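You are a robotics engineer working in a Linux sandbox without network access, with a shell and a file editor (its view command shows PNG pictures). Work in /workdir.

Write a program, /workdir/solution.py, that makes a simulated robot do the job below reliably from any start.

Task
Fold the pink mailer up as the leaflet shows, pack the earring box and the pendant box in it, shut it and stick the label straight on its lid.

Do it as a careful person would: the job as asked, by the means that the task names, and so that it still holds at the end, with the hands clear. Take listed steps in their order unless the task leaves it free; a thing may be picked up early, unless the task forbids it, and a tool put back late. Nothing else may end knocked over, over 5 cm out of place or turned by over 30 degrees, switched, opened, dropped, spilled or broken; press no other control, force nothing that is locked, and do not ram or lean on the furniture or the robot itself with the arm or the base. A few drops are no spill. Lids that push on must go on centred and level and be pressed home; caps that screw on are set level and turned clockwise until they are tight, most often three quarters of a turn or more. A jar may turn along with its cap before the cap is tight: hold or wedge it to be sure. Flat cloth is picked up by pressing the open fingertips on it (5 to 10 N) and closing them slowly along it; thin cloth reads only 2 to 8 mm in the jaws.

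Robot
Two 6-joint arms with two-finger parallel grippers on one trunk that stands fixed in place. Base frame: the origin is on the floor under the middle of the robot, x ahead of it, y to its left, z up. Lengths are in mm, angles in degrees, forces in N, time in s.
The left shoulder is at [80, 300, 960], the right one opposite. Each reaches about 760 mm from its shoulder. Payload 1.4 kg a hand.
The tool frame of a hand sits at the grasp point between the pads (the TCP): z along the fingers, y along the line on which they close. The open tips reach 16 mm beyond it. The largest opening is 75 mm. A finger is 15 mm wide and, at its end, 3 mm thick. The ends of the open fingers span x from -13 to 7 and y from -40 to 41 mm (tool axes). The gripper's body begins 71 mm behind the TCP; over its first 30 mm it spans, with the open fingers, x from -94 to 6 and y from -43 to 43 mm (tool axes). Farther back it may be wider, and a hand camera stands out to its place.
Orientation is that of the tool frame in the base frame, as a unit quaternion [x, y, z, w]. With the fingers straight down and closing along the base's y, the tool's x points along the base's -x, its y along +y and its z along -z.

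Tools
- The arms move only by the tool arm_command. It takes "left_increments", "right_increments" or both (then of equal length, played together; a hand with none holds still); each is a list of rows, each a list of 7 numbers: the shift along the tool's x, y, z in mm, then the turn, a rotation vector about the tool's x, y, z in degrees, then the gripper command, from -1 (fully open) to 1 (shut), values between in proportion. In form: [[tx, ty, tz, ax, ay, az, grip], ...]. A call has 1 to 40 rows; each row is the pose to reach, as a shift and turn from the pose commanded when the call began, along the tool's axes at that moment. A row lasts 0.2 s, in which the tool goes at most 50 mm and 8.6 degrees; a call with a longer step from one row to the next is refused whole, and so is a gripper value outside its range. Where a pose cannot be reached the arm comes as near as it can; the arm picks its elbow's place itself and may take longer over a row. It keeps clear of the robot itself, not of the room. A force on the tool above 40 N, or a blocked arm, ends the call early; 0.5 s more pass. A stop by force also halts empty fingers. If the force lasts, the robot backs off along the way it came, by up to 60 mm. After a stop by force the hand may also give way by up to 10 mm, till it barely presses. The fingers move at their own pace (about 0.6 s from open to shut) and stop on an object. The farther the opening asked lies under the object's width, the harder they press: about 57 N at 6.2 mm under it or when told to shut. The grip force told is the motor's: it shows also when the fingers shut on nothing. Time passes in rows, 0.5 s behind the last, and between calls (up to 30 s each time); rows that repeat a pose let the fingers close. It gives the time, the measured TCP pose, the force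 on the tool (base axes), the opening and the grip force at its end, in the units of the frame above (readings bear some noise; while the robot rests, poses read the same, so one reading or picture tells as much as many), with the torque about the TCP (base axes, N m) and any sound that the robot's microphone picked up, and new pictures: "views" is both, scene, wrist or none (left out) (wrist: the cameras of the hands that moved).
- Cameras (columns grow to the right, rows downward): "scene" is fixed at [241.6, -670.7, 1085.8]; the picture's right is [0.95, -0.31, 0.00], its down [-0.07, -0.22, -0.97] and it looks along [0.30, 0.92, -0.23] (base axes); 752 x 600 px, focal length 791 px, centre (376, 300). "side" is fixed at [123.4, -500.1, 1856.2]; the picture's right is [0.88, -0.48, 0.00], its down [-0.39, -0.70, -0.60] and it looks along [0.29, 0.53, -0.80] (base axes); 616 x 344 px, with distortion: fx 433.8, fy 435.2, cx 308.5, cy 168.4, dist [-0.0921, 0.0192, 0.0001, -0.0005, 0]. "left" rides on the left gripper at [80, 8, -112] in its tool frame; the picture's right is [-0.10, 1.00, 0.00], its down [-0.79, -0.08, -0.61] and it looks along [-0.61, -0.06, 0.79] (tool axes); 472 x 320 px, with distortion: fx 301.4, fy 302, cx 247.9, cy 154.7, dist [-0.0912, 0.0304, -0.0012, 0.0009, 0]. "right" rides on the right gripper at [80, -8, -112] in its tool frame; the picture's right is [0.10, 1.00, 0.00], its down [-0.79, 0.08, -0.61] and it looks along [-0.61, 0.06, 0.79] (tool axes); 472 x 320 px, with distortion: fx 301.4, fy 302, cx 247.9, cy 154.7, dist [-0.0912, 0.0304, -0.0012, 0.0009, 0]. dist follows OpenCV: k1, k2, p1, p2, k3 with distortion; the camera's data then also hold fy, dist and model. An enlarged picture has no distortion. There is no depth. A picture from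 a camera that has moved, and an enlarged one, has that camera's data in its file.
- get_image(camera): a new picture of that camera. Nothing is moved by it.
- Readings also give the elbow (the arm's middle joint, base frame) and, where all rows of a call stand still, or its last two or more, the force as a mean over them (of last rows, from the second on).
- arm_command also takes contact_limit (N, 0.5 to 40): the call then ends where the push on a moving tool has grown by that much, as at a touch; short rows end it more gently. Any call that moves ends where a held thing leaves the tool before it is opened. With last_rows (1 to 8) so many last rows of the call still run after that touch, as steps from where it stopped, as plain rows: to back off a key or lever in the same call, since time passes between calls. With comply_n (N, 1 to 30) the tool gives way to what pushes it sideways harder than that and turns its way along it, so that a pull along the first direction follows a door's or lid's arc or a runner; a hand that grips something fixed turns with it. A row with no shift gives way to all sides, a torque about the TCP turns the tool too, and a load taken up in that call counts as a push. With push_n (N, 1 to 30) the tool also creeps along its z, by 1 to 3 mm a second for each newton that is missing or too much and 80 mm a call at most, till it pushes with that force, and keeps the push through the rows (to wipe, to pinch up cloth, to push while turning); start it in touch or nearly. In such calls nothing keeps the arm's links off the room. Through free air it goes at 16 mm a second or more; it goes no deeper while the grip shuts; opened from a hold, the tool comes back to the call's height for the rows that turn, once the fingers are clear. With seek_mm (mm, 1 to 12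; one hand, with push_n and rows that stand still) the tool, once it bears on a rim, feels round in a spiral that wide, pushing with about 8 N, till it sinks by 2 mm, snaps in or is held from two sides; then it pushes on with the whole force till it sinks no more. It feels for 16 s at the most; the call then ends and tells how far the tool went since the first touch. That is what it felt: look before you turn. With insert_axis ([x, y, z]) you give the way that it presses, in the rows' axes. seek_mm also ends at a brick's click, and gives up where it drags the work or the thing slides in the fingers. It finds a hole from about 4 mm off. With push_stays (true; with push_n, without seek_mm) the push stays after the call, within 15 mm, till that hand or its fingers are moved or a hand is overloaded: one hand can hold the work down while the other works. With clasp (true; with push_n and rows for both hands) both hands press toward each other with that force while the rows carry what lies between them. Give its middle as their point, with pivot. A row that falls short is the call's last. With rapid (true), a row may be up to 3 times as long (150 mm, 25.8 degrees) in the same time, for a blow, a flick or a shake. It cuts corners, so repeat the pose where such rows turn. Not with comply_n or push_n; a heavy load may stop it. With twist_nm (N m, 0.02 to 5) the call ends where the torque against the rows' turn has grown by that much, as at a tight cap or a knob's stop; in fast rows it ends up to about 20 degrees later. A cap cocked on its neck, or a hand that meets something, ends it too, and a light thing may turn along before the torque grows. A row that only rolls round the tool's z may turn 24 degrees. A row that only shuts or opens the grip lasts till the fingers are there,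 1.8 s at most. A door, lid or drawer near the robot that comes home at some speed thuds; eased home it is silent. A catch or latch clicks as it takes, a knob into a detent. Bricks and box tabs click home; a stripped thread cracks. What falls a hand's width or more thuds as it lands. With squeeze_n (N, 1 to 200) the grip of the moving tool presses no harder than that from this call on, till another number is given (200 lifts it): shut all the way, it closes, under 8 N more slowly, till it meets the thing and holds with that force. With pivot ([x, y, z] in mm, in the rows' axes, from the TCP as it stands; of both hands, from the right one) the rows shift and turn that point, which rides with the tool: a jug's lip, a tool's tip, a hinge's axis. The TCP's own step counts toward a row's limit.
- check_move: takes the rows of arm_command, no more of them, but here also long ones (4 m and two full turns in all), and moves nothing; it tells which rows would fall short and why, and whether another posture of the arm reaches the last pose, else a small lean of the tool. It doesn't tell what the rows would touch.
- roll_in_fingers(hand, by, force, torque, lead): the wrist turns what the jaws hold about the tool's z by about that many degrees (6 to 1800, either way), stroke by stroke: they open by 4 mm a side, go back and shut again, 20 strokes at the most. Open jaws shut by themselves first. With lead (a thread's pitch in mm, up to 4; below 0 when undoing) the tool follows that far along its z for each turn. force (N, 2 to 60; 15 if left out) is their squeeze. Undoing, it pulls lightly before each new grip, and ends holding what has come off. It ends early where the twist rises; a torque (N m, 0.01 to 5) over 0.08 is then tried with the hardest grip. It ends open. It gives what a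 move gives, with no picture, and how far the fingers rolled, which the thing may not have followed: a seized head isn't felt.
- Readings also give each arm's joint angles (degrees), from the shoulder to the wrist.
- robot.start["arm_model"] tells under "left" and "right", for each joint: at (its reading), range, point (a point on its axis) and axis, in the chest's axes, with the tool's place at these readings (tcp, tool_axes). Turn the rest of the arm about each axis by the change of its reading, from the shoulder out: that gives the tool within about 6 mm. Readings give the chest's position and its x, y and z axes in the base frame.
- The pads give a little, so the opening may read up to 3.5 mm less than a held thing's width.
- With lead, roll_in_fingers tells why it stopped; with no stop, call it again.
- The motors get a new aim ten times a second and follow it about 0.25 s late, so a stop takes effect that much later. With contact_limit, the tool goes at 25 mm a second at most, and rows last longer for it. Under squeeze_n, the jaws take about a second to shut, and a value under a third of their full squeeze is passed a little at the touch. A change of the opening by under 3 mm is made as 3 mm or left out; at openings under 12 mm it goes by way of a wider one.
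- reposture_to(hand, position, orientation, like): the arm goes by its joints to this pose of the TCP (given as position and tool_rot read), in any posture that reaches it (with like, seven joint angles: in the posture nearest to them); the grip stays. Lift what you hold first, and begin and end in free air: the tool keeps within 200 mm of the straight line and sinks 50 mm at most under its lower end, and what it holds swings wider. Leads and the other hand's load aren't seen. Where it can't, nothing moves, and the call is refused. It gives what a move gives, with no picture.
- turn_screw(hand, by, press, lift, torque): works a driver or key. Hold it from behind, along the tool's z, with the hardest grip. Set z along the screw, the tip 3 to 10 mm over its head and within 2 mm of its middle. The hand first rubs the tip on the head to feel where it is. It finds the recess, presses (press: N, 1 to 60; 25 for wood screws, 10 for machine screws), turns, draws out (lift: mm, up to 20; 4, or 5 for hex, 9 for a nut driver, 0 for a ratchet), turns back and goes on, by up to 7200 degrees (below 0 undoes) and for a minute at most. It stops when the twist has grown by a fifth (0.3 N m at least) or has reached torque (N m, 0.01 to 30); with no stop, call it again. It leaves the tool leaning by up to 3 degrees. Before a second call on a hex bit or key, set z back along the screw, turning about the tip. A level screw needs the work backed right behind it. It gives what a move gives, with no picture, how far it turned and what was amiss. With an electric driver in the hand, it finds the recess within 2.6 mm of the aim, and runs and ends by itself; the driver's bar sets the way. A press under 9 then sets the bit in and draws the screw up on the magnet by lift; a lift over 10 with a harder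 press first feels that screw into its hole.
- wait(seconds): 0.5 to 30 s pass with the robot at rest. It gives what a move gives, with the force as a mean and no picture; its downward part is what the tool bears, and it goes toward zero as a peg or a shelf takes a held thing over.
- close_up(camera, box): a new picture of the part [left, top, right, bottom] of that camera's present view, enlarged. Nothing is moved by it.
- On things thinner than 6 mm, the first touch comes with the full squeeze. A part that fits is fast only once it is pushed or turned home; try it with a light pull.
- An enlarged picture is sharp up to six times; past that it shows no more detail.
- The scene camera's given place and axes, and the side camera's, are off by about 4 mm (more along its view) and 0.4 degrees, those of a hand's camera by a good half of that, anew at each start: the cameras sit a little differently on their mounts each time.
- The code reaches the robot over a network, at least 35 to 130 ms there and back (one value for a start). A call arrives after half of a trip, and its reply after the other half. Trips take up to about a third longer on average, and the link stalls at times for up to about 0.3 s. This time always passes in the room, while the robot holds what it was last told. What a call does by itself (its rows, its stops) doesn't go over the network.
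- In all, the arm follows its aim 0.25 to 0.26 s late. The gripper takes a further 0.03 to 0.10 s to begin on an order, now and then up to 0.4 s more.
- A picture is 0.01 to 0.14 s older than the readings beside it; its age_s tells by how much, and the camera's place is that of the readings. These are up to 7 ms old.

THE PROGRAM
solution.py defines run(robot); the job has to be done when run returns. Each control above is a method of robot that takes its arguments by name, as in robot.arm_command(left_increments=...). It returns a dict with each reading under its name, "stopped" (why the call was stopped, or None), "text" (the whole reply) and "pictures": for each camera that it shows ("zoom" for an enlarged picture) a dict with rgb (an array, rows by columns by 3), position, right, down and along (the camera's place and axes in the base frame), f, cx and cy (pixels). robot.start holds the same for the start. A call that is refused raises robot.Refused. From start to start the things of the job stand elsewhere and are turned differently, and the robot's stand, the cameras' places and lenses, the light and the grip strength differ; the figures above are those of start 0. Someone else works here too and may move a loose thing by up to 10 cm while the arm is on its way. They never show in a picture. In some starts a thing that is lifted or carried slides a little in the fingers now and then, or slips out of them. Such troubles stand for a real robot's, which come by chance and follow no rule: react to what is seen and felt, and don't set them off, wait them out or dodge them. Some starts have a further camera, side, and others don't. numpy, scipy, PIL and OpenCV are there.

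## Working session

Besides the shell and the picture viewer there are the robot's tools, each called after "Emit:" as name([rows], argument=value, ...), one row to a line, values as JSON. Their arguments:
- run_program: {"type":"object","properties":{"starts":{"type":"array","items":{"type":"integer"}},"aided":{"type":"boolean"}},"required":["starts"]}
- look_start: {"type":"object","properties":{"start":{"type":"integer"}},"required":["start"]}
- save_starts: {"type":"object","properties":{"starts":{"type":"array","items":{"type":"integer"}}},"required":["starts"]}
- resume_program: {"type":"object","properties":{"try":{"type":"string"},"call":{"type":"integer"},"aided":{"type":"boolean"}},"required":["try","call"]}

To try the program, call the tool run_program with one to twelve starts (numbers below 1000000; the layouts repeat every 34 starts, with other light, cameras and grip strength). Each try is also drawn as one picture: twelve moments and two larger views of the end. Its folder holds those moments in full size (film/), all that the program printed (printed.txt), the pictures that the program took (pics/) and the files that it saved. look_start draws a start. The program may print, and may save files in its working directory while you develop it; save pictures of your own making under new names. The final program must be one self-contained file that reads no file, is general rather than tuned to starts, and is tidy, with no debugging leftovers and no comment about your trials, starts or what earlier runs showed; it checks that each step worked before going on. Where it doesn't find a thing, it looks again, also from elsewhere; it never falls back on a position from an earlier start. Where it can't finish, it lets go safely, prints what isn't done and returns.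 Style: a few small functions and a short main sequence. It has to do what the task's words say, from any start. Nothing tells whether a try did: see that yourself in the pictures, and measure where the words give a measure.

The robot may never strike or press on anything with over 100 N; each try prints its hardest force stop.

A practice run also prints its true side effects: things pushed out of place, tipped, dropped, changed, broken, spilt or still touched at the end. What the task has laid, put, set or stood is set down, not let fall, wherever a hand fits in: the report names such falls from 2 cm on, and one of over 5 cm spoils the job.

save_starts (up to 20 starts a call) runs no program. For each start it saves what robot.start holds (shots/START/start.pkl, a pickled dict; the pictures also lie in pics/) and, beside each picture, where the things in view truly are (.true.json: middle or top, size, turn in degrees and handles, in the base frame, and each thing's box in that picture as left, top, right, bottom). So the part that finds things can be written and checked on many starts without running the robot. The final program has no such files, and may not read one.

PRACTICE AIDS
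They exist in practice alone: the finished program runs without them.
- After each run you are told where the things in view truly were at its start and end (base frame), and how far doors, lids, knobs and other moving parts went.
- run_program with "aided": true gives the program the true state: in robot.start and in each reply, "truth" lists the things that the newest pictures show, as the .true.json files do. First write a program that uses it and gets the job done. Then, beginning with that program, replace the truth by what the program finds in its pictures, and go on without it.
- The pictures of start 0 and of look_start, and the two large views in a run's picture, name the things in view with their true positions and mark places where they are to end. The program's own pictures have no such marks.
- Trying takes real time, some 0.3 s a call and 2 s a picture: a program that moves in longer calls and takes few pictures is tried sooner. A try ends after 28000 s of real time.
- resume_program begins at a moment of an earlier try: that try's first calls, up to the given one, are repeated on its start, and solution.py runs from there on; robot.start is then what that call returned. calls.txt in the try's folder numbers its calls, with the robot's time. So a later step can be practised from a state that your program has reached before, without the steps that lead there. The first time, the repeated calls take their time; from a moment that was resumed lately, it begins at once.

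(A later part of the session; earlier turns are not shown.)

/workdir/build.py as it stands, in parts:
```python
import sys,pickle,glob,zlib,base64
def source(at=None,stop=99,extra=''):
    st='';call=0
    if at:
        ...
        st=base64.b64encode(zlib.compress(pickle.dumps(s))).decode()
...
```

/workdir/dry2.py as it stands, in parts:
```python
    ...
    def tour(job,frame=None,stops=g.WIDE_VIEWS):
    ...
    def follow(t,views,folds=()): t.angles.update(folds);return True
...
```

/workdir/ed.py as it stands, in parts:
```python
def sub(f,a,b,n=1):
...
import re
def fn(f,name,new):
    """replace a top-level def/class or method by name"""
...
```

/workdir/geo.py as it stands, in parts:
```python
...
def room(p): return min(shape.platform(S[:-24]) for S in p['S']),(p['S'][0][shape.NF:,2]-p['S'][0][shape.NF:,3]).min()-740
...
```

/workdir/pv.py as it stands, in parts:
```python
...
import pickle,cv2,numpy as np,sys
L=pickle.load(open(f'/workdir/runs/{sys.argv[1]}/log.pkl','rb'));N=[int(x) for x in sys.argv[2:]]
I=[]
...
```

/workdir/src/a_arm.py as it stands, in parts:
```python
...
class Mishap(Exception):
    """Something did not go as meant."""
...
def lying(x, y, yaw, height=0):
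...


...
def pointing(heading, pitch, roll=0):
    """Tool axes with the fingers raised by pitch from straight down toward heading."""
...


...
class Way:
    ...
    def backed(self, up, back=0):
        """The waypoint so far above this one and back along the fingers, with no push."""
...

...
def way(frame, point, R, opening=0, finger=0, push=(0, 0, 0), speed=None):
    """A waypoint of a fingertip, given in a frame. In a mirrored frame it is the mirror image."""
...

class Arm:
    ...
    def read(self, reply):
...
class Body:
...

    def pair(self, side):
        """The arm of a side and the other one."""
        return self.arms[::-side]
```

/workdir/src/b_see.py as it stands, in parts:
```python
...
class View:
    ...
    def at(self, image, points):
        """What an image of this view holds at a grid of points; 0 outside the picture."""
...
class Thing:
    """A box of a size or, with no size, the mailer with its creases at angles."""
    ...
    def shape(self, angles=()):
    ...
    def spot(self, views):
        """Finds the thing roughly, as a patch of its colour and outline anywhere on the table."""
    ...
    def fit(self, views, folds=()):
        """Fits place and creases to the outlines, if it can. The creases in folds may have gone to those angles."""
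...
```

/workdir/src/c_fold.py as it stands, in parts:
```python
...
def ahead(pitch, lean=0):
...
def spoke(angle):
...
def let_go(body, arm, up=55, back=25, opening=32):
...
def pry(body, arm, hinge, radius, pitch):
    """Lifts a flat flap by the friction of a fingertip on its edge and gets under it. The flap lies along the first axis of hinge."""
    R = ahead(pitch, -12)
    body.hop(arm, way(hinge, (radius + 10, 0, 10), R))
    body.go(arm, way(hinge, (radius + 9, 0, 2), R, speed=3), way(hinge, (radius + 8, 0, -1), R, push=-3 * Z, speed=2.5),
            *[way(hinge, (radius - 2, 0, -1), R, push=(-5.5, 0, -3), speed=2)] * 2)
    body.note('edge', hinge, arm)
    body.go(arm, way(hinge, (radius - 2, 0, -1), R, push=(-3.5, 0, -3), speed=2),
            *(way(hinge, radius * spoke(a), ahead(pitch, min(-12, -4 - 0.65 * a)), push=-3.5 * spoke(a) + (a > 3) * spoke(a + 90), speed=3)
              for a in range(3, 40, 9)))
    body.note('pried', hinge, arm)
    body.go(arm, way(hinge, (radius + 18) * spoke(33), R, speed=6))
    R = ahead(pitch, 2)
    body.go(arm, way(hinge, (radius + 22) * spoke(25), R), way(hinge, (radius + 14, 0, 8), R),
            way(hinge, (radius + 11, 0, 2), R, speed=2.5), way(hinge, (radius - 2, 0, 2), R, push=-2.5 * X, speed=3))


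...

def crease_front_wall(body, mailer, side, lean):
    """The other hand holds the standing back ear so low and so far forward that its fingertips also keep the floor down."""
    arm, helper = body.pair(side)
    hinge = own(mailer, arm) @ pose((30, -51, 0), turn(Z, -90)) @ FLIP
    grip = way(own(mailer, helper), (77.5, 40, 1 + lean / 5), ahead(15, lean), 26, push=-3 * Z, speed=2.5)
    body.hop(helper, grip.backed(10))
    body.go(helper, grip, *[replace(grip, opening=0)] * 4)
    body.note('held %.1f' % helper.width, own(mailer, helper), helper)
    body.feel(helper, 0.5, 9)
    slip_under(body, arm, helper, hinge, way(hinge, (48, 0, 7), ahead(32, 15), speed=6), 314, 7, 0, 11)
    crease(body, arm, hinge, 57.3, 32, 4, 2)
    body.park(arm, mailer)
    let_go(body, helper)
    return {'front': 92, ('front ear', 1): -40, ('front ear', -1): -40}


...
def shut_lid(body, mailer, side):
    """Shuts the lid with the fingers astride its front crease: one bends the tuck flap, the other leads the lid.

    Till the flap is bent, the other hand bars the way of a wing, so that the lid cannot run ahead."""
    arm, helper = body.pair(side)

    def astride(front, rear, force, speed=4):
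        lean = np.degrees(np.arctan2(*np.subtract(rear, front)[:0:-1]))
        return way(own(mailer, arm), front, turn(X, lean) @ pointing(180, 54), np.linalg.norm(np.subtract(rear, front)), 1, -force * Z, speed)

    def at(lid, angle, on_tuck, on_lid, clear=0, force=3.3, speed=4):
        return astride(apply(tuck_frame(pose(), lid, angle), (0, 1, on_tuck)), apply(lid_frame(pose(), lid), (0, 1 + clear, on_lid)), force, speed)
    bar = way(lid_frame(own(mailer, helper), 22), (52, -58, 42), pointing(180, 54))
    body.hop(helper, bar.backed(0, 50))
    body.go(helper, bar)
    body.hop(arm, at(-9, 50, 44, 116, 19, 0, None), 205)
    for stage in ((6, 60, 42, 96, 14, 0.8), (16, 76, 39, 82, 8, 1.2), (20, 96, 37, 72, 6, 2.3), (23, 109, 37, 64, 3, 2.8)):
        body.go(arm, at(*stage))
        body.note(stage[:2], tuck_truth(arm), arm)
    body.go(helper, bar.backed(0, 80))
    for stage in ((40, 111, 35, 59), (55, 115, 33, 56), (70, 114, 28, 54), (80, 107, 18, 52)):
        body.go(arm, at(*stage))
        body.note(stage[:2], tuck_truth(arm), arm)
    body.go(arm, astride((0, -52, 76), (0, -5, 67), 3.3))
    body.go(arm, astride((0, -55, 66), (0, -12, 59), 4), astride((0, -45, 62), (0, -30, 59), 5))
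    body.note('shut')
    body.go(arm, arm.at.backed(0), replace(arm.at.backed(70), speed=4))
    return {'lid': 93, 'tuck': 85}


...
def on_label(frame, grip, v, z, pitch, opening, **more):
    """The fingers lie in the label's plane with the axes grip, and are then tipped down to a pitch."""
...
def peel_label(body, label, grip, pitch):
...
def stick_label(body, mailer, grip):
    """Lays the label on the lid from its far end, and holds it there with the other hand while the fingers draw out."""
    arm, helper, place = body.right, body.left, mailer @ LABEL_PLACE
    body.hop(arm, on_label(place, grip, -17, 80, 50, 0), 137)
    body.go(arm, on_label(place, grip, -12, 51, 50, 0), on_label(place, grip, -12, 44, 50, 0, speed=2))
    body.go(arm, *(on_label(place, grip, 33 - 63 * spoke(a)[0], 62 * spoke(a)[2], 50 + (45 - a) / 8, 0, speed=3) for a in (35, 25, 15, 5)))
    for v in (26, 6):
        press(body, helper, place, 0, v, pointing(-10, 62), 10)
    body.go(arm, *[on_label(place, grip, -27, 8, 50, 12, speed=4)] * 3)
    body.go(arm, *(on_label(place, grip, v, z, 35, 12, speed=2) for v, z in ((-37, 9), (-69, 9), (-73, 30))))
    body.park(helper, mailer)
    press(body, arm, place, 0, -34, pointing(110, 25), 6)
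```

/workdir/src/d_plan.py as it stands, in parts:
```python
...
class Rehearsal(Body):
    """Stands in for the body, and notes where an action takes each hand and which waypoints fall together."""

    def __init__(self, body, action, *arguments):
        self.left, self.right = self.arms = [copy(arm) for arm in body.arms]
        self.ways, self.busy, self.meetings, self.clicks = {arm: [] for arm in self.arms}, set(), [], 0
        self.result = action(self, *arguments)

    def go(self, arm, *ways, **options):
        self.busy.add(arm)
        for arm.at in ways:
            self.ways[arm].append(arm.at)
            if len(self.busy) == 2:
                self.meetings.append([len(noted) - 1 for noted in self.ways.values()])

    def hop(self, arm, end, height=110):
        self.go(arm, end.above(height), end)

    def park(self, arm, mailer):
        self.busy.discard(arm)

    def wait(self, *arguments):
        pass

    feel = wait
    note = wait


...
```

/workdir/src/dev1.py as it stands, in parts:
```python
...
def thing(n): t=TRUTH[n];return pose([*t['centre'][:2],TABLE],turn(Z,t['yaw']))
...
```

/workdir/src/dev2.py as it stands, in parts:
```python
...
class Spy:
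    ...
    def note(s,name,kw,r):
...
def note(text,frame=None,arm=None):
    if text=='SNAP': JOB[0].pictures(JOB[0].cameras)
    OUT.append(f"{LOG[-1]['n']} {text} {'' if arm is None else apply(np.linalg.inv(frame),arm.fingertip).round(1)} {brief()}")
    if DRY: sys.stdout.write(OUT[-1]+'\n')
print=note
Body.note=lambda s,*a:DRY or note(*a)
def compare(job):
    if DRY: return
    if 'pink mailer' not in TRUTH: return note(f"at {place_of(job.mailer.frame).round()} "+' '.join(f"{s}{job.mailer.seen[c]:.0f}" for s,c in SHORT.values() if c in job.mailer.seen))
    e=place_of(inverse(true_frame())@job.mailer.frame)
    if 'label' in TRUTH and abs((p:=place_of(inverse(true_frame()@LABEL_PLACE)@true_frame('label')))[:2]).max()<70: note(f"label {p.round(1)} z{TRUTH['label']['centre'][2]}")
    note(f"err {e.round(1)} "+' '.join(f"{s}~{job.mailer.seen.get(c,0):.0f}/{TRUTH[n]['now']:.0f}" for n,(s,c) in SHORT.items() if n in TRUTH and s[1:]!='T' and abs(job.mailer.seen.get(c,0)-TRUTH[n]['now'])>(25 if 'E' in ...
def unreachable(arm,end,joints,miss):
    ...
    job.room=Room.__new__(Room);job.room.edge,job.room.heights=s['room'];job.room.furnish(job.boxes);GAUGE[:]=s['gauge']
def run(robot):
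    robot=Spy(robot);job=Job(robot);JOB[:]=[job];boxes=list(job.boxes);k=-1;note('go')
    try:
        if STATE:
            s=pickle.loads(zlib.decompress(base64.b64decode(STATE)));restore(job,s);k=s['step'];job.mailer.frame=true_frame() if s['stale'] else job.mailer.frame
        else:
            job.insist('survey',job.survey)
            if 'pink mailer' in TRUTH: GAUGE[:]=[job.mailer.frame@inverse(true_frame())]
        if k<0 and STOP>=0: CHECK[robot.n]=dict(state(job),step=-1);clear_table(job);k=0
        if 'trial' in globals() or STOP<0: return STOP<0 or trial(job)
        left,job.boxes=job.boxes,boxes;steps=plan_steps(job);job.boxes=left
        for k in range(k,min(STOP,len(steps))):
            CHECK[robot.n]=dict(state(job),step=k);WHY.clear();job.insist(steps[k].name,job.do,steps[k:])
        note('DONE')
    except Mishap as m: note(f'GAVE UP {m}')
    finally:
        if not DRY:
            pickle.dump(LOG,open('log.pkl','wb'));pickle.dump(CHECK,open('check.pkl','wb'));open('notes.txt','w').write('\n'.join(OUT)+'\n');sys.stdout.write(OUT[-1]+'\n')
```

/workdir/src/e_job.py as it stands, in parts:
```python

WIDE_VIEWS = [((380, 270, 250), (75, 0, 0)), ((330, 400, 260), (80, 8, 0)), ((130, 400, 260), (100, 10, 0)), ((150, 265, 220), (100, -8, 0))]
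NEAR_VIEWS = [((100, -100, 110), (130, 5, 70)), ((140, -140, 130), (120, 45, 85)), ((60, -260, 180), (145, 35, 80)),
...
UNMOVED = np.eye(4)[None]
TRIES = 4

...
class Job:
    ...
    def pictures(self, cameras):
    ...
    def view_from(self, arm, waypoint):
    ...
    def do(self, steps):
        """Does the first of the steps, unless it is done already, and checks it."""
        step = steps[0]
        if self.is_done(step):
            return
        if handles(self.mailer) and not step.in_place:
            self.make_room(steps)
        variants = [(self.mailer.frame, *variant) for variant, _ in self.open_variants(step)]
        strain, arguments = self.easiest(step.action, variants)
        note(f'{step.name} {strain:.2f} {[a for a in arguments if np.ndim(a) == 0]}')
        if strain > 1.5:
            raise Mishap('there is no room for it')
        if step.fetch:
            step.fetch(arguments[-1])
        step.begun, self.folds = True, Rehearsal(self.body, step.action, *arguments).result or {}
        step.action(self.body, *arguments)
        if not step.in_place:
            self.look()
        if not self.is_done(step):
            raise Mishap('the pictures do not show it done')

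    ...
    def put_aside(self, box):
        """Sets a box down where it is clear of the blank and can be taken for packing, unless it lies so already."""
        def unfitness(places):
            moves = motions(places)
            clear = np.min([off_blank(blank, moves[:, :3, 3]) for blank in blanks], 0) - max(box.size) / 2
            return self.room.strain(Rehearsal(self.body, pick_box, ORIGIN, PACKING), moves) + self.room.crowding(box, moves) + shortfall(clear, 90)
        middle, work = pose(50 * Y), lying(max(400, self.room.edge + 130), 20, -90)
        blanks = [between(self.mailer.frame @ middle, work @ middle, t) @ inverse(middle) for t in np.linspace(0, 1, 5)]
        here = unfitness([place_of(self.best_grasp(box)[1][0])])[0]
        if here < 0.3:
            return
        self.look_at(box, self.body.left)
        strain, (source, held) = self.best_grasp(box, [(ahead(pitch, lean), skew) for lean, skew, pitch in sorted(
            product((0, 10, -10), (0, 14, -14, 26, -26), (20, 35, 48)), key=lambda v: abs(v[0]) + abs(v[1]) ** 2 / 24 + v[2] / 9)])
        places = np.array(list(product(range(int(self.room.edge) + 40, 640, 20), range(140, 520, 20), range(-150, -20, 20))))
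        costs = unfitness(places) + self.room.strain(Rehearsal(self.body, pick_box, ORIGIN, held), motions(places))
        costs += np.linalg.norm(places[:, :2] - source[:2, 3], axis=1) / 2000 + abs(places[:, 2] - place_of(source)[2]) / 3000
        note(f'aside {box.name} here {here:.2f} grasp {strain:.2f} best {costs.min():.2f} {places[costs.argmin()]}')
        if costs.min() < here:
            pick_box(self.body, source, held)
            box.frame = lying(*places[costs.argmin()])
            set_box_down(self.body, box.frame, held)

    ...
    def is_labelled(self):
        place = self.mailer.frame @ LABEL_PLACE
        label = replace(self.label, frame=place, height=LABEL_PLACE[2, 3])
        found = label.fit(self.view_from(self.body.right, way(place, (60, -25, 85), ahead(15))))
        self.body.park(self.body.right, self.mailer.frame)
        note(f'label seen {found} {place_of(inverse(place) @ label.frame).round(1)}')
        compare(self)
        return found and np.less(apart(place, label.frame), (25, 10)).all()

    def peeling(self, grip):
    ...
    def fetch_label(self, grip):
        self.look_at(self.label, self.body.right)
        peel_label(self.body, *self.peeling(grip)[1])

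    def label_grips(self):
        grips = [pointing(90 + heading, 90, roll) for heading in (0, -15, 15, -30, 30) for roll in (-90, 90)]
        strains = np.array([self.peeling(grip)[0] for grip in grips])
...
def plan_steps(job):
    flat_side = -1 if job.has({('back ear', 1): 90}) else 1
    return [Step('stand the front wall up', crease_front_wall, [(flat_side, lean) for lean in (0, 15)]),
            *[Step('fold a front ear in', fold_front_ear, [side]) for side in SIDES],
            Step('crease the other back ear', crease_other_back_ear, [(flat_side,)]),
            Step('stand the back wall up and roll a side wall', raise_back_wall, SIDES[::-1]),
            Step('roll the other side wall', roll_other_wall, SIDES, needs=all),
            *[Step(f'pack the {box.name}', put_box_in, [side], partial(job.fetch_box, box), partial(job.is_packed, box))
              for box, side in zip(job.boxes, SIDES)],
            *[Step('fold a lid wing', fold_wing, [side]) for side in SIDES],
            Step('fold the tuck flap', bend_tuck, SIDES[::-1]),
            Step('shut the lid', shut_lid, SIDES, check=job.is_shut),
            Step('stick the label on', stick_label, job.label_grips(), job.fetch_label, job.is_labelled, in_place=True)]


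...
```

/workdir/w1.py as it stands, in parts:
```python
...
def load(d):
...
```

View /workdir/v/a.png

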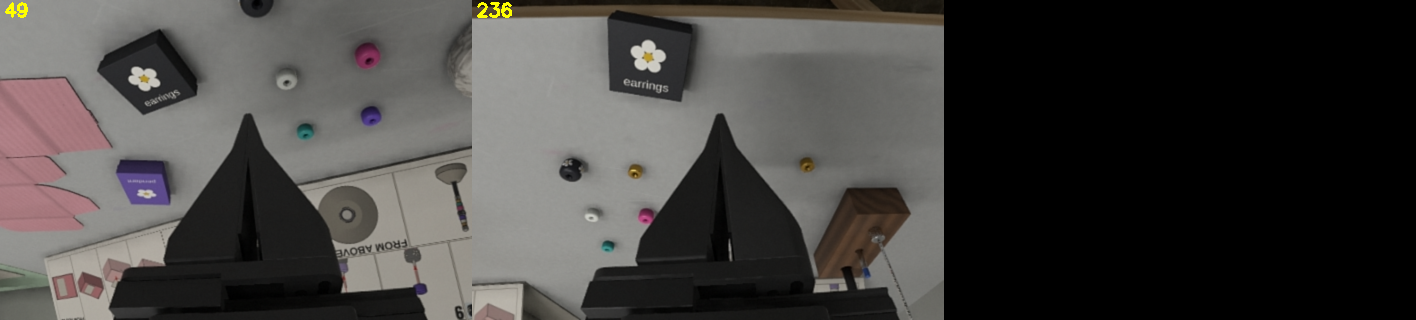

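```bash
cd /workdir && python ns.py 088 6:330 | cut -c1-2500; ls runs/088_start6/film; python - <<'EOF'
import cv2,glob,numpy as np
f=sorted(glob.glob('runs/088_start6/film/*'));a=cv2.imread(f[-1]);print(a.shape)
p=sorted(glob.glob('runs/088_start6/pics/*right.png'))[-2:]
b=np.vstack([cv2.imread(x) for x in p]);a=cv2.resize(a,(int(a.shape[1]*640/a.shape[0]),640))
cv2.imwrite('v/a.png',np.hstack([a,b]))
EOF
```

```text
== 088_start6 331 fold a lid wing 0.00 [1] | 337 flat 4.8 rW172 M376,-49,-81 | rW96 | 347 fold a lid wing 0.14 [-1] | 353 flat 4.4 lW172 | lW96 M379,-48,-81 | 363 fold the tuck flap 0.00 [-1] | 370 tuck bent Lid-37 Tk101 | Lid-2 Tk50 | 381 shut the lid 0.00 [-1] | 385 (6, 60) [0.4 1.8 29.7] Lid9 Tk53 | 386 (16, 76) [-0.2 0.6 42.] B91 Lid13 Tk79 | 387 (20, 96) [2.3 -0.3 46.] Tk102 | 388 (22, 114) [2.2 -0.2 45.] Tk118 M380,-47,-78 | 390 (40, 118) [2.8 0.1 46.5] Lid30 Tk128 | 391 (55, 118) [2.9 0.2 41.6] Lid48 | 392 (70, 116) [3.3 1.7 31.1] Lid70 Tk123 | 393 (80, 108) [2.6 0.6 23.4] Lid76 Tk112 | 395 shut Lid92 Tk88 M384,-48,-79 | rW~86/96 | 401 stick the label on 0.00 [] | 407 peeled 0.4 | 422 label seen True [-1.5 -6.2 0.6] | 422 label [-1.4 -9.1 0.] z798.0 | rW~86/96 | 422 DONE
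00_0s.png
01_41s.png
02_103s.png
03_161s.png
04_246s.png
05_375s.png
06_538s.png
07_650s.png
08_747s.png
09_839s.png
10_971s.png
11_1106s.png
(400, 640, 3)
```

View /workdir/v/a.png

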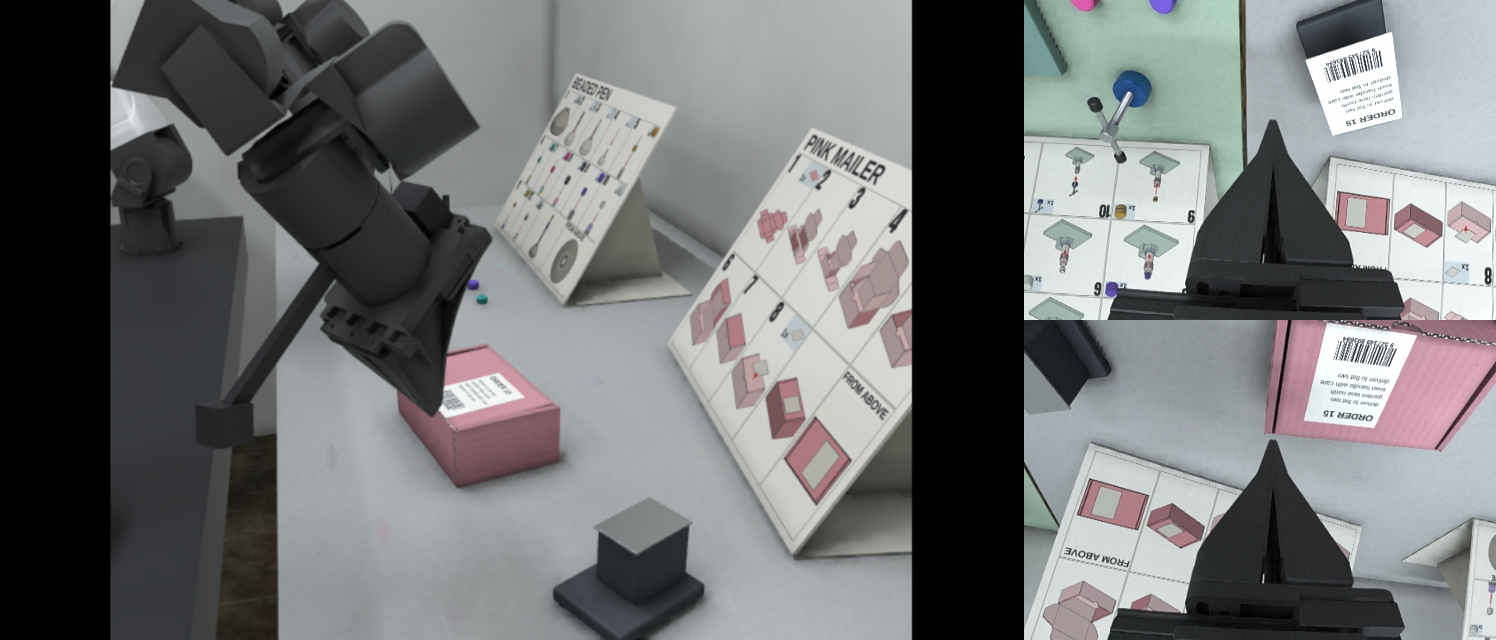

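```bash
cd /workdir && cat > mv.py <<'EOF'
"""python mv.py RUN name : where a thing truly was"""
import pickle,sys,numpy as np
L=pickle.load(open(f'/workdir/runs/{sys.argv[1]}/log.pkl','rb'));last=None;o=[]
for l in L:
    for t in l.get('truth',[]):
        if t['name']==sys.argv[2] and (last is None or abs(np.r_[t['centre'],t['yaw']]-last).max()>3): last=np.r_[t['centre'],t['yaw']];o.append(f"{l['n']}:{last.astype(int).tolist()}".replace(' ',''))
print(*o)
EOF
python mv.py 088_start13 'pendant box'; python ns.py 088 13 | cut -c1-4200; python ns.py 088 5:300 20:300 | cut -c1-1500
```

```text
0:[605,249,749,-171] 278:[557,187,749,-167] 294:[549,187,765,-168] 295:[475,65,827,-94] 296:[476,-109,819,-95] 297:[479,-114,780,-95] 298:[477,-118,751,-94] 347:[478,-122,751,-93] 361:[464,-96,752,-94] 362:[424,-50,752,-88] 400:[431,-50,751,-85]
== 088_start13 47 calibrated 0.94 | M388,-23,-111 | 52 crease a back ear 0.00 [-1, 22, 1, 1, 25, 36, 42] | 56 edge [45.5 -1.5 -0.7] | 57 pried [11.5 2.8 26.] lBE5 | 61 flat [-35.6 -10.2 -0.7] | 69 crease a back ear: the pictures do not show it done | 78 crease a back ear 0.00 [-1, 22, 1, 1, 25, 36, 42] | 82 edge [47. -1.1 -0.6] | 83 pried [32.2 -1.2 34.1] lBE52 | 87 flat [-36.4 -5.4 4.] lBE172 | lBE95 | 95 stand the front wall up 0.06 [1, 0] | 97 held 0.6 [77.3 38.1 0.6] lBE90 | 101 under [53.8 3.2 6.4] F6 lBE97 lO6 lW4 M394,-21,-109 | 103 flat [-37.1 -2.7 11.7] F156 lFE-46 lBE91 lO0 lW1 rFE-46 M398,-27,-105 | F94 lFE-42 rFE-42 M396,-24,-107 | 113 fold a front ear in 0.05 [1] | 118 flat 5.0 F90 rFE172 M399,-25,-107 | rFE96 | rFE~25/96 | 128 fold a front ear in: the pictures do not show it done | rFE~25/96 | 137 room here 0.37 best 0.00 of 726 | 137 slide left [398. -24. -106.] [353. 6. -96.] | F84 lFE-37 M363,1,-97 | rFE~26/96 | 150 fold a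 front ear in 0.00 [1] | 155 flat 5.1 F90 rFE172 M366,1,-97 | rFE101 | 165 fold a front ear in 0.00 [-1] | 170 flat 4.8 lFE172 M369,0,-98 | lFE96 | 180 crease the other back ear 0.00 [1] | 186 under [44.1 0.7 4.1] rBE22 M372,1,-98 | 188 flat [-34. -4.2 5.8] rBE172 | rBE95 | 198 room here 0.85 best 0.07 of 705 | 198 slide left [372. 4. -97.] [402. 64. -102.] | lBE88 M401,62,-102 | 211 stand the back wall up and roll a side wall 0.07 [1] | 221 back up B85 lBE92 rBE90 | 225 under [114.9 0.1 5.3] rO9 rT5 rI5 M398,63,-103 | 226 roll rBE93 rO91 rT98 rI14 | 229 pinched 5.6 rFE90 rBE90 rT72 rI108 M401,67,-103 | 230 !! heard click rT89 rI92 | 231 seated 5.6 | 240 room here 1.61 best 0.00 of 1124 | 240 slide right [400. 67. -104.] [475. -83. -94.] | M472,-81,-94 | F~97/90 | 254 roll the other side wall 0.06 [-1] | 260 under [113.8 1.8 8.8] lO9 lT5 lI4 | 261 roll lO88 lT96 lI12 | 264 pinched 5.6 lFE90 lT74 lI106 M472,-86,-94 | 265 !! heard click lBE89 lT88 lI92 | 266 seated 5.8 | B89 | 275 pack the pendant box 0.00 [1] | 280 box 0.0 | 280 pack the pendant box: the left fingers stand 0.0 mm apart | 284 unreachable left [595. 267. 847.] [-3. 65. 33. 79. 57. -82.] -0 | 289 pack the pendant box 0.00 [1] | 291 fit pend 34 39 | 294 box 46.6 | 297 box 46.4 | 306 inside 0.69 black 0.06 | 307 pack the earring box 0.00 [-1] | 309 fit earr 110 0 | 312 box 48.6 | 315 box 48.6 | 324 inside 0.68 black 0.68 | 325 fold a lid wing 0.00 [1] | 331 flat 4.5 rW172 | rW96 M475,-88,-94 | 341 fold a lid wing 0.00 [-1] | 347 flat 4.3 lW172 | lW96 | 357 room here 5.04 best 0.00 of 1180 | 357 slide left [475. -88. -94.] [415. -13. -89.] | M418,-18,-89 | 370 fold the tuck flap 0.00 [-1] | 377 tuck bent B86 Lid-36 Tk100 | B90 Lid-2 Tk50 | 388 shut the lid 0.09 [-1] | 392 (6, 60) [1.4 2.6 29.] Lid11 Tk55 | 393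 (16, 76) [0.2 1.5 43.2] Tk83 | 394 (20, 96) [1.3 0.8 46.] Lid14 Tk100 | 395 (22, 114) [2.6 0.5 45.5] Tk115 M420,-18,-86 | 397 (40, 118) [2.6 0.9 43.1] Lid32 Tk126 | 398 (55, 118) [3.6 1.9 35.3] Lid54 Tk122 | 399 (70, 116) [2.5 3. 29.3] Lid70 Tk119 M417,-17,-85 | 400 (80, 108) [3.4 2.7 22.7] Lid76 Tk112 M423,-18,-85 | 402 shut Lid91 Tk88 M426,-18,-86 | rW~86/94 | 408 stick the label on 0.00 [] | 414 peeled 0.2 | 428 fit labe 125 0 | 429 label seen True [-0.8 -7.8 0.5] | 429 label [-0.5 -8.5 0.] z798.0 | rW~86/94 | 429 DONE
== 088_start20 304 tuck bent B86 Lid-35 Tk100 M417,-6,-85 | B90 Lid-2 Tk50 | 315 shut the lid 0.00 [-1] | 319 (6, 60) [2.2 1. 31.1] Lid10 Tk54 | 320 (16, 76) [0.5 0.5 43.4] Lid14 Tk80 | 321 (20, 96) [2. 0.4 45.5] Tk101 | 322 (22, 114) [3.3 1.4 47.] Tk121 M415,-6,-80 | 324 (40, 118) [4. 1.8 48.6] Lid27 Tk132 M411,-7,-81 | 325 (55, 118) [2.7 2.4 43.9] Lid45 | 326 (70, 116) [3.8 3. 34.2] Lid67 Tk127 | 327 (80, 108) [4.1 3.7 30.8] Tk121 M419,-9,-81 | 329 shut Lid60 Tk137 M433,-27,-84 | 330 stopped in row 16 (left hand): the held thing left the tool; the commanded pose is now the measured one Lid30 Tk141 M393,-17,-86 | 331 stopped in row 6 (left hand): the held thing left the tool; the commanded pose is now the measured one Lid14 Tk128 M323,-18,-85 | 333 stopped in row 11 (left hand): the held thing left the tool; the commanded pose is now the measured one Lid8 Tk155 M314,104,-53 | 338 fit pink 381 651 Lid5 Tk172 M312,200,-32 | 338 fit pink 371 249 | 351 fit pink 218 431 M160,125,-9 | 351 fit pink 15 61 | 351 shut the lid: the mailer is not clear to see | 352 !! heard thud, thud, thud M428,134,-12 | 352 unreachable left [268. 150. 979.] [29. 17. 85. 87. 87. 19.] 1 | 360 fit pink 0 37 | 360 fit pink 0 0 | 373 fit pink 0 0 | 373 fit pink 0 0 | 373 shut the lid: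 the mailer is not clear to see | 374 unreachable left [268. 150. 979.] [29. 17. 85. 87. 87. 19.] 1 | 382 fit pink 0 0 | 382 fit pink 0 0 | 395 fit pink 0 0 | 395 fit pink 0 0 | 395 shut the lid: the mailer is not clear to see
== 088_start5 303 tuck bent B86 Lid-36 Tk100 M405,-9,-89 | B90 Lid-2 Tk50 | 314 shut the lid 0.00 [1] | 318 (6, 60) [3.2 1.8 29.2] Lid10 Tk53 | 319 (16, 76) [2.5 1.5 43.9] Tk84 | 320 (20, 96) [3.8 0.8 45.] Lid14 Tk100 | 321 (22, 114) [5. 0.8 43.7] Tk118 M407,-8,-92 | 323 (40, 118) [5.1 -1.3 53.7] Lid19 Tk132 M394,-8,-93 | 324 (55, 118) [3.6 2. 51.5] Lid34 M396,-8,-90 | 325 (70, 116) [2.3 1.2 37.5] Lid65 Tk129 M399,-8,-88 | 326 (80, 108) [3.2 0.9 31.4] Lid69 Tk124 M405,-6,-89 | 328 shut Lid42 Tk157 M412,7,-90 | 329 stopped in row 15 (right hand): the held thing left the tool; the commanded pose is now the measured one Lid16 Tk161 M329,-6,-87 | 335 fit pink 176 494 Lid7 Tk172 M275,-231,-148 | 335 fit pink 267 126 | 348 fit pink 229 263 Lid11 M154,-122,-171 | 348 fit pink 234 237 | 348 shut the lid: the mailer is not clear to see | 349 unreachable left [269. 149. 987.] [29. 15. 86. 88. 87. 19.] 1 | 351 !! heard thud, thud, thud M281,-303,20 | 352 unreachable left [269. 149. 990.] [29. 15. 85. 89. 87. 19.] 0 M279,-294,23 | 357 fit pink 0 37 | 357 fit pink 0 0 | 370 fit pink 0 0 | 370 fit pink 0 0 | 370 shut the lid: the mailer is not clear to see | 371 unreachable left [269. 149. 987.] [29. 15. 86. 88. 87. 19.] 1 | 379 fit pink 0 0 | 379 fit pink 0 0 | 392 fit pink 25 25 | 392 fit pink 33 8 | 392 shut the lid: the mailer is not clear to see | 392 GAVE UP shut the lid
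```

```bash
cd /workdir && cat > /tmp/e.py <<'EOF'
from ed import *
sub('c_fold',"def crease_front_wall(body, mailer, side, lean):","def crease_front_wall(body, mailer, side, pitch):")
sub('c_fold',"(77.5, 40, 1 + lean / 5), ahead(15, lean), 26","(77.5, 38 + pitch / 4.5, 1), ahead(pitch), 26")
sub('e_job',"[(flat_side, lean) for lean in (0, 15)]","[(flat_side, pitch) for pitch in (15, 27)]")
sub('e_job',"int(self.room.edge) + 40, 640","int(self.room.edge) + 55, 640")
sub('e_job',"TRIES = 4","TRIES = 6")
sub('e_job',"((150, 265, 220), (100, -8, 0))]","((150, 270, 200), (100, -8, 0))]")
# checks by position
sub('a_arm',"    def pair(self, side):",'''    def expect(self, arm, tolerance, otherwise):
        if np.linalg.norm(arm.fingertip - arm.at.point) > tolerance:
            raise Mishap(otherwise)

    def pair(self, side):''')
sub('d_plan',"    feel = wait\n","    feel = expect = wait\n")
sub('c_fold',"    body.note('pried', hinge, arm)\n","    body.note('pried', hinge, arm)\n    body.expect(arm, 19, 'the ear slipped off the fingertip')\n")
sub('c_fold',"    body.go(arm, arm.at.backed(0), replace(arm.at.backed(70), speed=4))\n","    body.go(arm, arm.at.backed(0), replace(arm.at.backed(12), speed=4))\n    let_go(body, arm, 10, 100, 70)\n")
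# label
sub('c_fold',"33 - 63 * spoke(a)[0]","39 - 63 * spoke(a)[0]")
sub('c_fold',"on_label(place, grip, -17, 80, 50, 0)","on_label(place, grip, -11, 80, 50, 0)")
sub('c_fold',"on_label(place, grip, -12, 51, 50, 0), on_label(place, grip, -12, 44,","on_label(place, grip, -6, 51, 50, 0), on_label(place, grip, -6, 44,")
sub('c_fold',"for v in (26, 6):","for v in (30, 12):")
sub('c_fold',"grip, -27, 8, 50, 12","grip, -21, 8, 50, 12")
sub('c_fold',"((-37, 9), (-69, 9), (-73, 30))","((-31, 9), (-65, 9), (-69, 30))")
sub('c_fold',"place, 0, -34, pointing","place, 0, -30, pointing")
fn('e_job','look_at','''
    def view_of(self, thing, arm, aside=-70):
        """A hand's picture of a thing from above, with the fingers beside it."""
        place = thing.frame[:2, 3] - arm.points[0, :2]
        reach = np.clip(np.linalg.norm(place) - 35, 230, 480)
        frame = lying(*arm.points[0, :2], np.degrees(np.arctan2(place[1], place[0])))
        return self.view_from(arm, way(frame, (reach, aside * arm.side, 80 + thing.height), pointing(0, (reach - 230) / 11)))

    def look_at(self, thing, arm):
        """Finds a thing anew with a hand's camera. If it is gone, it is first sought from all round."""
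        for attempt, aside in enumerate((-70, -70, 70)):
            if attempt:
                thing.spot(self.tour())
            if thing.follow(self.view_of(thing, arm, aside)):
                return
        raise Mishap(f'the {thing.name} is not clear to see')
''')
sub('e_job',"label.fit(self.view_from(self.body.right, way(place, (60, -25, 85), ahead(15))))","label.fit(self.view_of(label, self.body.right))")
sub('e_job',"        peel_label(self.body, *self.peeling(grip)[1])\n","""        peel_label(self.body, *self.peeling(grip)[1])
        if self.label.fit(self.pictures(self.cameras[1:2])):
            raise Mishap('the label is still on its stand')
""")
sub('e_job',"        step.action(self.body, *arguments)\n","        step.variants.sort(key=lambda variant: str(variant) == str(arguments[1:]))\n        step.action(self.body, *arguments)\n")
sub('dev2',"def run(robot):\n","def run(robot):\n    import faulthandler;global FH;FH=open('fault.txt','w');faulthandler.enable(FH)\n")
sub('dev2',"    if DRY: sys.stdout.write(OUT[-1]+'\\n')\n","    if DRY: sys.stdout.write(OUT[-1]+'\\n')\n    elif 'FH' in globals(): open('notes.txt','a').write(OUT[-1]+'\\n')\n")
sub('dev2',"s[1:]!='T' and","s[1:] not in('T','I') and")
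EOF
python - < /tmp/e.py; python build.py x="TRIES=3"; time python dry2.py 088_start24 2>&1 | cut -c1-110 | tail -40; free -g
```

```text
    CHECK[robot.n]=dict(state(job),step=k);WHY.clear();job.insist(steps[k].name,job.do,steps[k:])
                                                       ~~~~~~~~~~^^^^^^^^^^^^^^^^^^^^^^^^^^^^^^^^
  File "solution.py", line 1367, in insist
    return action(*arguments)
  File "solution.py", line 1271, in do
    step.fetch(arguments[-1])
    ~~~~~~~~~~^^^^^^^^^^^^^^^
  File "solution.py", line 1348, in fetch_label
    if self.label.fit(self.pictures(self.cameras[1:2])):
       ~~~~~~~~~~~~~~^^^^^^^^^^^^^^^^^^^^^^^^^^^^^^^^^^
  File "solution.py", line 597, in fit
    x = min(map(refine, guesses))[1]
        ~~~^^^^^^^^^^^^^^^^^^^^^^
  File "solution.py", line 590, in refine
    result = least_squares(lambda d: np.r_[softened(np.concatenate(misses(guess + d * spread)), scale), 2 * d]
                           change, max_nfev=15, ftol=1e-4)
    return func(*args, **kwargs)
    vector_fun = VectorFunction(
        fun_wrapped,
    ...<6 lines>...
        workers=workers
    )
    self._update_fun()
    ~~~~~~~~~~~~~~~~^^
    self.f = self.fun_wrapped(xp_copy(self.x))
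             ~~~~~~~~~~~~~~~~^^^^^^^^^^^^^^^^^
    return np.atleast_1d(self.fun(x))
                         ~~~~~~~~^^^
    return self.f(x, *self.args, **self.kwargs)
           ~~~~~~^^^^^^^^^^^^^^^^^^^^^^^^^^^^^^
  File "solution.py", line 590, in <lambda>
    result = least_squares(lambda d: np.r_[softened(np.concatenate(misses(guess + d * spread)), scale), 2 * d]
                                                    ~~~~~~~~~~~~~~^^^^^^^^^^^^^^^^^^^^^^^^^^^^
ValueError: need at least one array to concatenate
               total        used        free      shared  buff/cache   available
Mem:               3           0           2           0           0           3
Swap:              0           0           0
real	0m35.059s
user	0m36.612s
sys	0m0.898s
```

```bash
cd /workdir && (dmesg 2>/dev/null | grep -i -E "oom|killed" | tail -3); cat dry2.py; cat > /tmp/e.py <<'EOF'
from ed import *
sub('e_job',"step.variants.sort(key=lambda variant: str(variant) == str(arguments[1:]))","step.variants = step.variants[1:] + step.variants[:1]")
EOF
python - < /tmp/e.py
```

```text
"""python dry2.py RUN_startN ... : survey from the run's pictures, then the whole job with an ideal world"""
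import sys,pickle,time,traceback,types,numpy as np,cv2,build,shape
def dry(d,quiet=False,hook=None):
    mod=types.ModuleType('sol');sys.modules['sol']=mod;G=mod.__dict__;exec(compile(build.source(),'solution.py','exec'),G);G['DRY']=True;g=mod
    L=pickle.load(open(f'runs/{d}/log.pkl','rb'));[L[0].pop(k,0) for k in('truth','call','kw','n','state')]
    class Fake:
        start=L[0];Refused=RuntimeError
        def __getattr__(s,n): return lambda **k:dict(L[0])
    it=iter(L[1:]);old=d.startswith('071')
    def tour(job,frame=None,stops=g.WIDE_VIEWS):
        V=[];n=2*(12 if old and frame is not None else len(stops))+1
        while len(V)<n:
            l=next(it)
            for a,st in zip(job.body.arms,l['state']):
                a.aim=np.array(st[0])
                if 'left_joint angles' in l: a.read(l)
            V+=[g.View(c,l['pictures'][c.name]) for c in job.cameras if c.name in l.get('pictures',{})]
        return V
    W={};aim_for=g.Arm.aim_for
    def hooked(a,q,row):
        r=aim_for(a,q,row);job=g.JOB[0];a.S=[shape.spheres(a,q,row.opening)];b=a.base;a.base=np.eye(4);a.S.append(shape.spheres(a,r[:6],row.opening));a.base=b
        f=sys._getframe();names=[]
        while f:
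            if f.f_code.co_filename=='solution.py' and f.f_code.co_name not in('run','go','follow','insist','do'): names.insert(0,f.f_code.co_name)
            f=f.f_back
        o=job.body.pair(a.side)[1];S=a.S[0];body=S[shape.NF:]
        key=(job.mailer.frame.tobytes(),str(job.mailer.angles))
        if W.get('key')!=key: W['key']=key;P=g.rim_points(job.mailer.faces,10);W['P']=P[P[:,2]>750]
        v=[shape.gap(a.S[i][shape.NF::2],o.S[i][::2]) if hasattr(o,'S') else 999 for i in(0,1)]+[(g.look_up(job.room.air,S[:-24,:3])-S[:-24,3]).min(),(body[:,2]-body[:,3]).min()-740,min((q-a.offsets-a.low).min(),(a.high-q+a.offsets).min())]
        B=S if names[-1]=='hop' else body
        v.append(shape.gap(B,np.c_[W['P'],0*W['P'][:,0]]) if len(W['P']) and not {'raise_back_wall','shut_lid','stick_label'}&set(names) and names[-1]!='slide' and names[0]!='look' else 999)
        k=a.name[0]+':'+'/'.join(names);W[k]=np.minimum(W.get(k,999),v);return r
    def send(b,aims,**k):
        for a in aims: a.aim=aims[a][-1][:6];a.joints=a.goal-a.offsets;a.width=a.at.opening
    def follow(t,views,folds=()): t.angles.update(folds);return True
    if not quiet: g.Arm.aim_for=hooked
    g.Job.tour=tour;g.Job.pictures=lambda *a:[];g.Body.send=send;g.Body.hear=g.Body.feel=lambda *a:0;g.Thing.follow=follow;g.Job.is_shut=lambda j:True
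    def packed(j,b): j.view_from(j.body.left,g.way(j.mailer.frame,(0,-35,100),g.ahead(25)));j.body.park(j.body.left,j.mailer.frame);j.boxes.remove(b);j.room.furnish(j.boxes);return True
    g.Job.is_packed=packed;g.Job.is_labelled=lambda j:j.view_from(j.body.right,g.way(j.mailer.frame@g.LABEL_PLACE,(60,-25,85),g.ahead(15))) or True
    note=g.note;g.note=lambda t,*a:t.startswith(('fit','spot','calib')) or ' 0.0' in t[-22:] and not t.startswith(('room','aside')) or note(t,*a)
    if hook: hook(g)
    t=time.time();g.run(Fake());print(d,'edge',g.JOB[0].room.edge,'%.0fs'%(time.time()-t))
    for k,v in W.items():
        bad=':' in k and [f'{n} {x:.0f}' for n,x,m in zip(('arms','armsCmd','obst','table','joint','card'),v,(18,12,5,12,1,6)) if x<m]
        if bad: print('TIGHT',k,*bad)
    return g
if __name__=='__main__':
    for d in sys.argv[1:]:
        if d!='-q': dry(d,'-q' in sys.argv)
```

```bash
cd /workdir && python - <<'EOF'
s=open('dry2.py').read()
s=s.replace("g.Body.hear=g.Body.feel=lambda","fit=g.Thing.fit;g.Thing.fit=lambda t,v,*a:bool(v) and fit(t,v,*a);g.Body.hear=g.Body.feel=g.Body.expect=lambda")
s=s.replace("j.view_from(j.body.right,g.way(j.mailer.frame@g.LABEL_PLACE,(60,-25,85),g.ahead(15)))","j.view_of(g.replace(j.label,frame=j.mailer.frame@g.LABEL_PLACE,height=58),j.body.right)")
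open('dry2.py','w').write(s)
EOF
(python dry2.py 088_start24 2>&1 | cut -c1-110 > /tmp/1 &) ; python dry2.py 088_start8 2>&1 | cut -c1-110; sleep 8; cat /tmp/1; python build.py x="TRIES=3"
```

```text
0 go  
0 crease a back ear 0.17 [-1, 42, -1, 1, -140, 104, 49]  
1 room here 175.60 best 0.00 of 349  
1 slide left [ 508.  131. -155.] [418. 131. -80.]  
3 room here 25.64 best 0.67 of 711  
3 slide left [418. 131. -80.] [ 343.  161. -125.]  
3 room here 0.67 best 0.67 of 711  
3 stand the back wall up and roll a side wall 0.46 [-1]  
3 room here 49.40 best 0.00 of 946  
3 slide left [ 343.  161. -125.] [538.  71. -90.]  
3 room here 49.72 best 0.00 of 1040  
3 slide left [538.  71. -90.] [403.  71. -85.]  
3 DONE  
088_start8 edge 240.0 42s
TIGHT r:fold_front_ear/pinch_fold obst 3
TIGHT r:raise_back_wall/roll_side_wall/let_go obst 2
TIGHT r:fetch_label/peel_label/hop obst 4
TIGHT r:fetch_label/peel_label obst -10
0 go  
0 aside pendant box here 1.15 grasp 0.00 best 0.18 [265 500 -30]  
0 aside earring box here 1.49 grasp 0.00 best 0.09 [525 340 -70]  
0 crease a back ear 0.00 [-1, 22, -1, -1, 25, 36, 42]  
1 room here 57.90 best 0.00 of 960  
1 slide left [481. -43.  42.] [436.   2. -13.]  
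1 room here 28.62 best 0.00 of 960  
1 slide right [436.   2. -13.] [391.  32. -73.]  
3 room here 24.95 best 0.15 of 995  
3 slide left [391.  32. -73.] [ 376.   17. -118.]  
3 stand the back wall up and roll a side wall 0.18 [-1]  
3 room here 21.18 best 0.00 of 1166  
3 slide left [ 376.   17. -118.] [466.  92. -88.]  
3 room here 28.23 best 0.00 of 1090  
3 slide left [466.  92. -88.] [466.  62. -78.]  
3 DONE  
088_start24 edge 190.0 45s
TIGHT l:clear_table/put_aside/pick_box obst 2
TIGHT l:clear_table/put_aside/set_box_down obst 4
TIGHT l:look/park/hop armsCmd -1
TIGHT l:raise_back_wall/roll_side_wall arms 17 armsCmd -8
TIGHT r:raise_back_wall/roll_side_wall/let_go armsCmd -8
TIGHT r:fetch_label/peel_label obst -10
```

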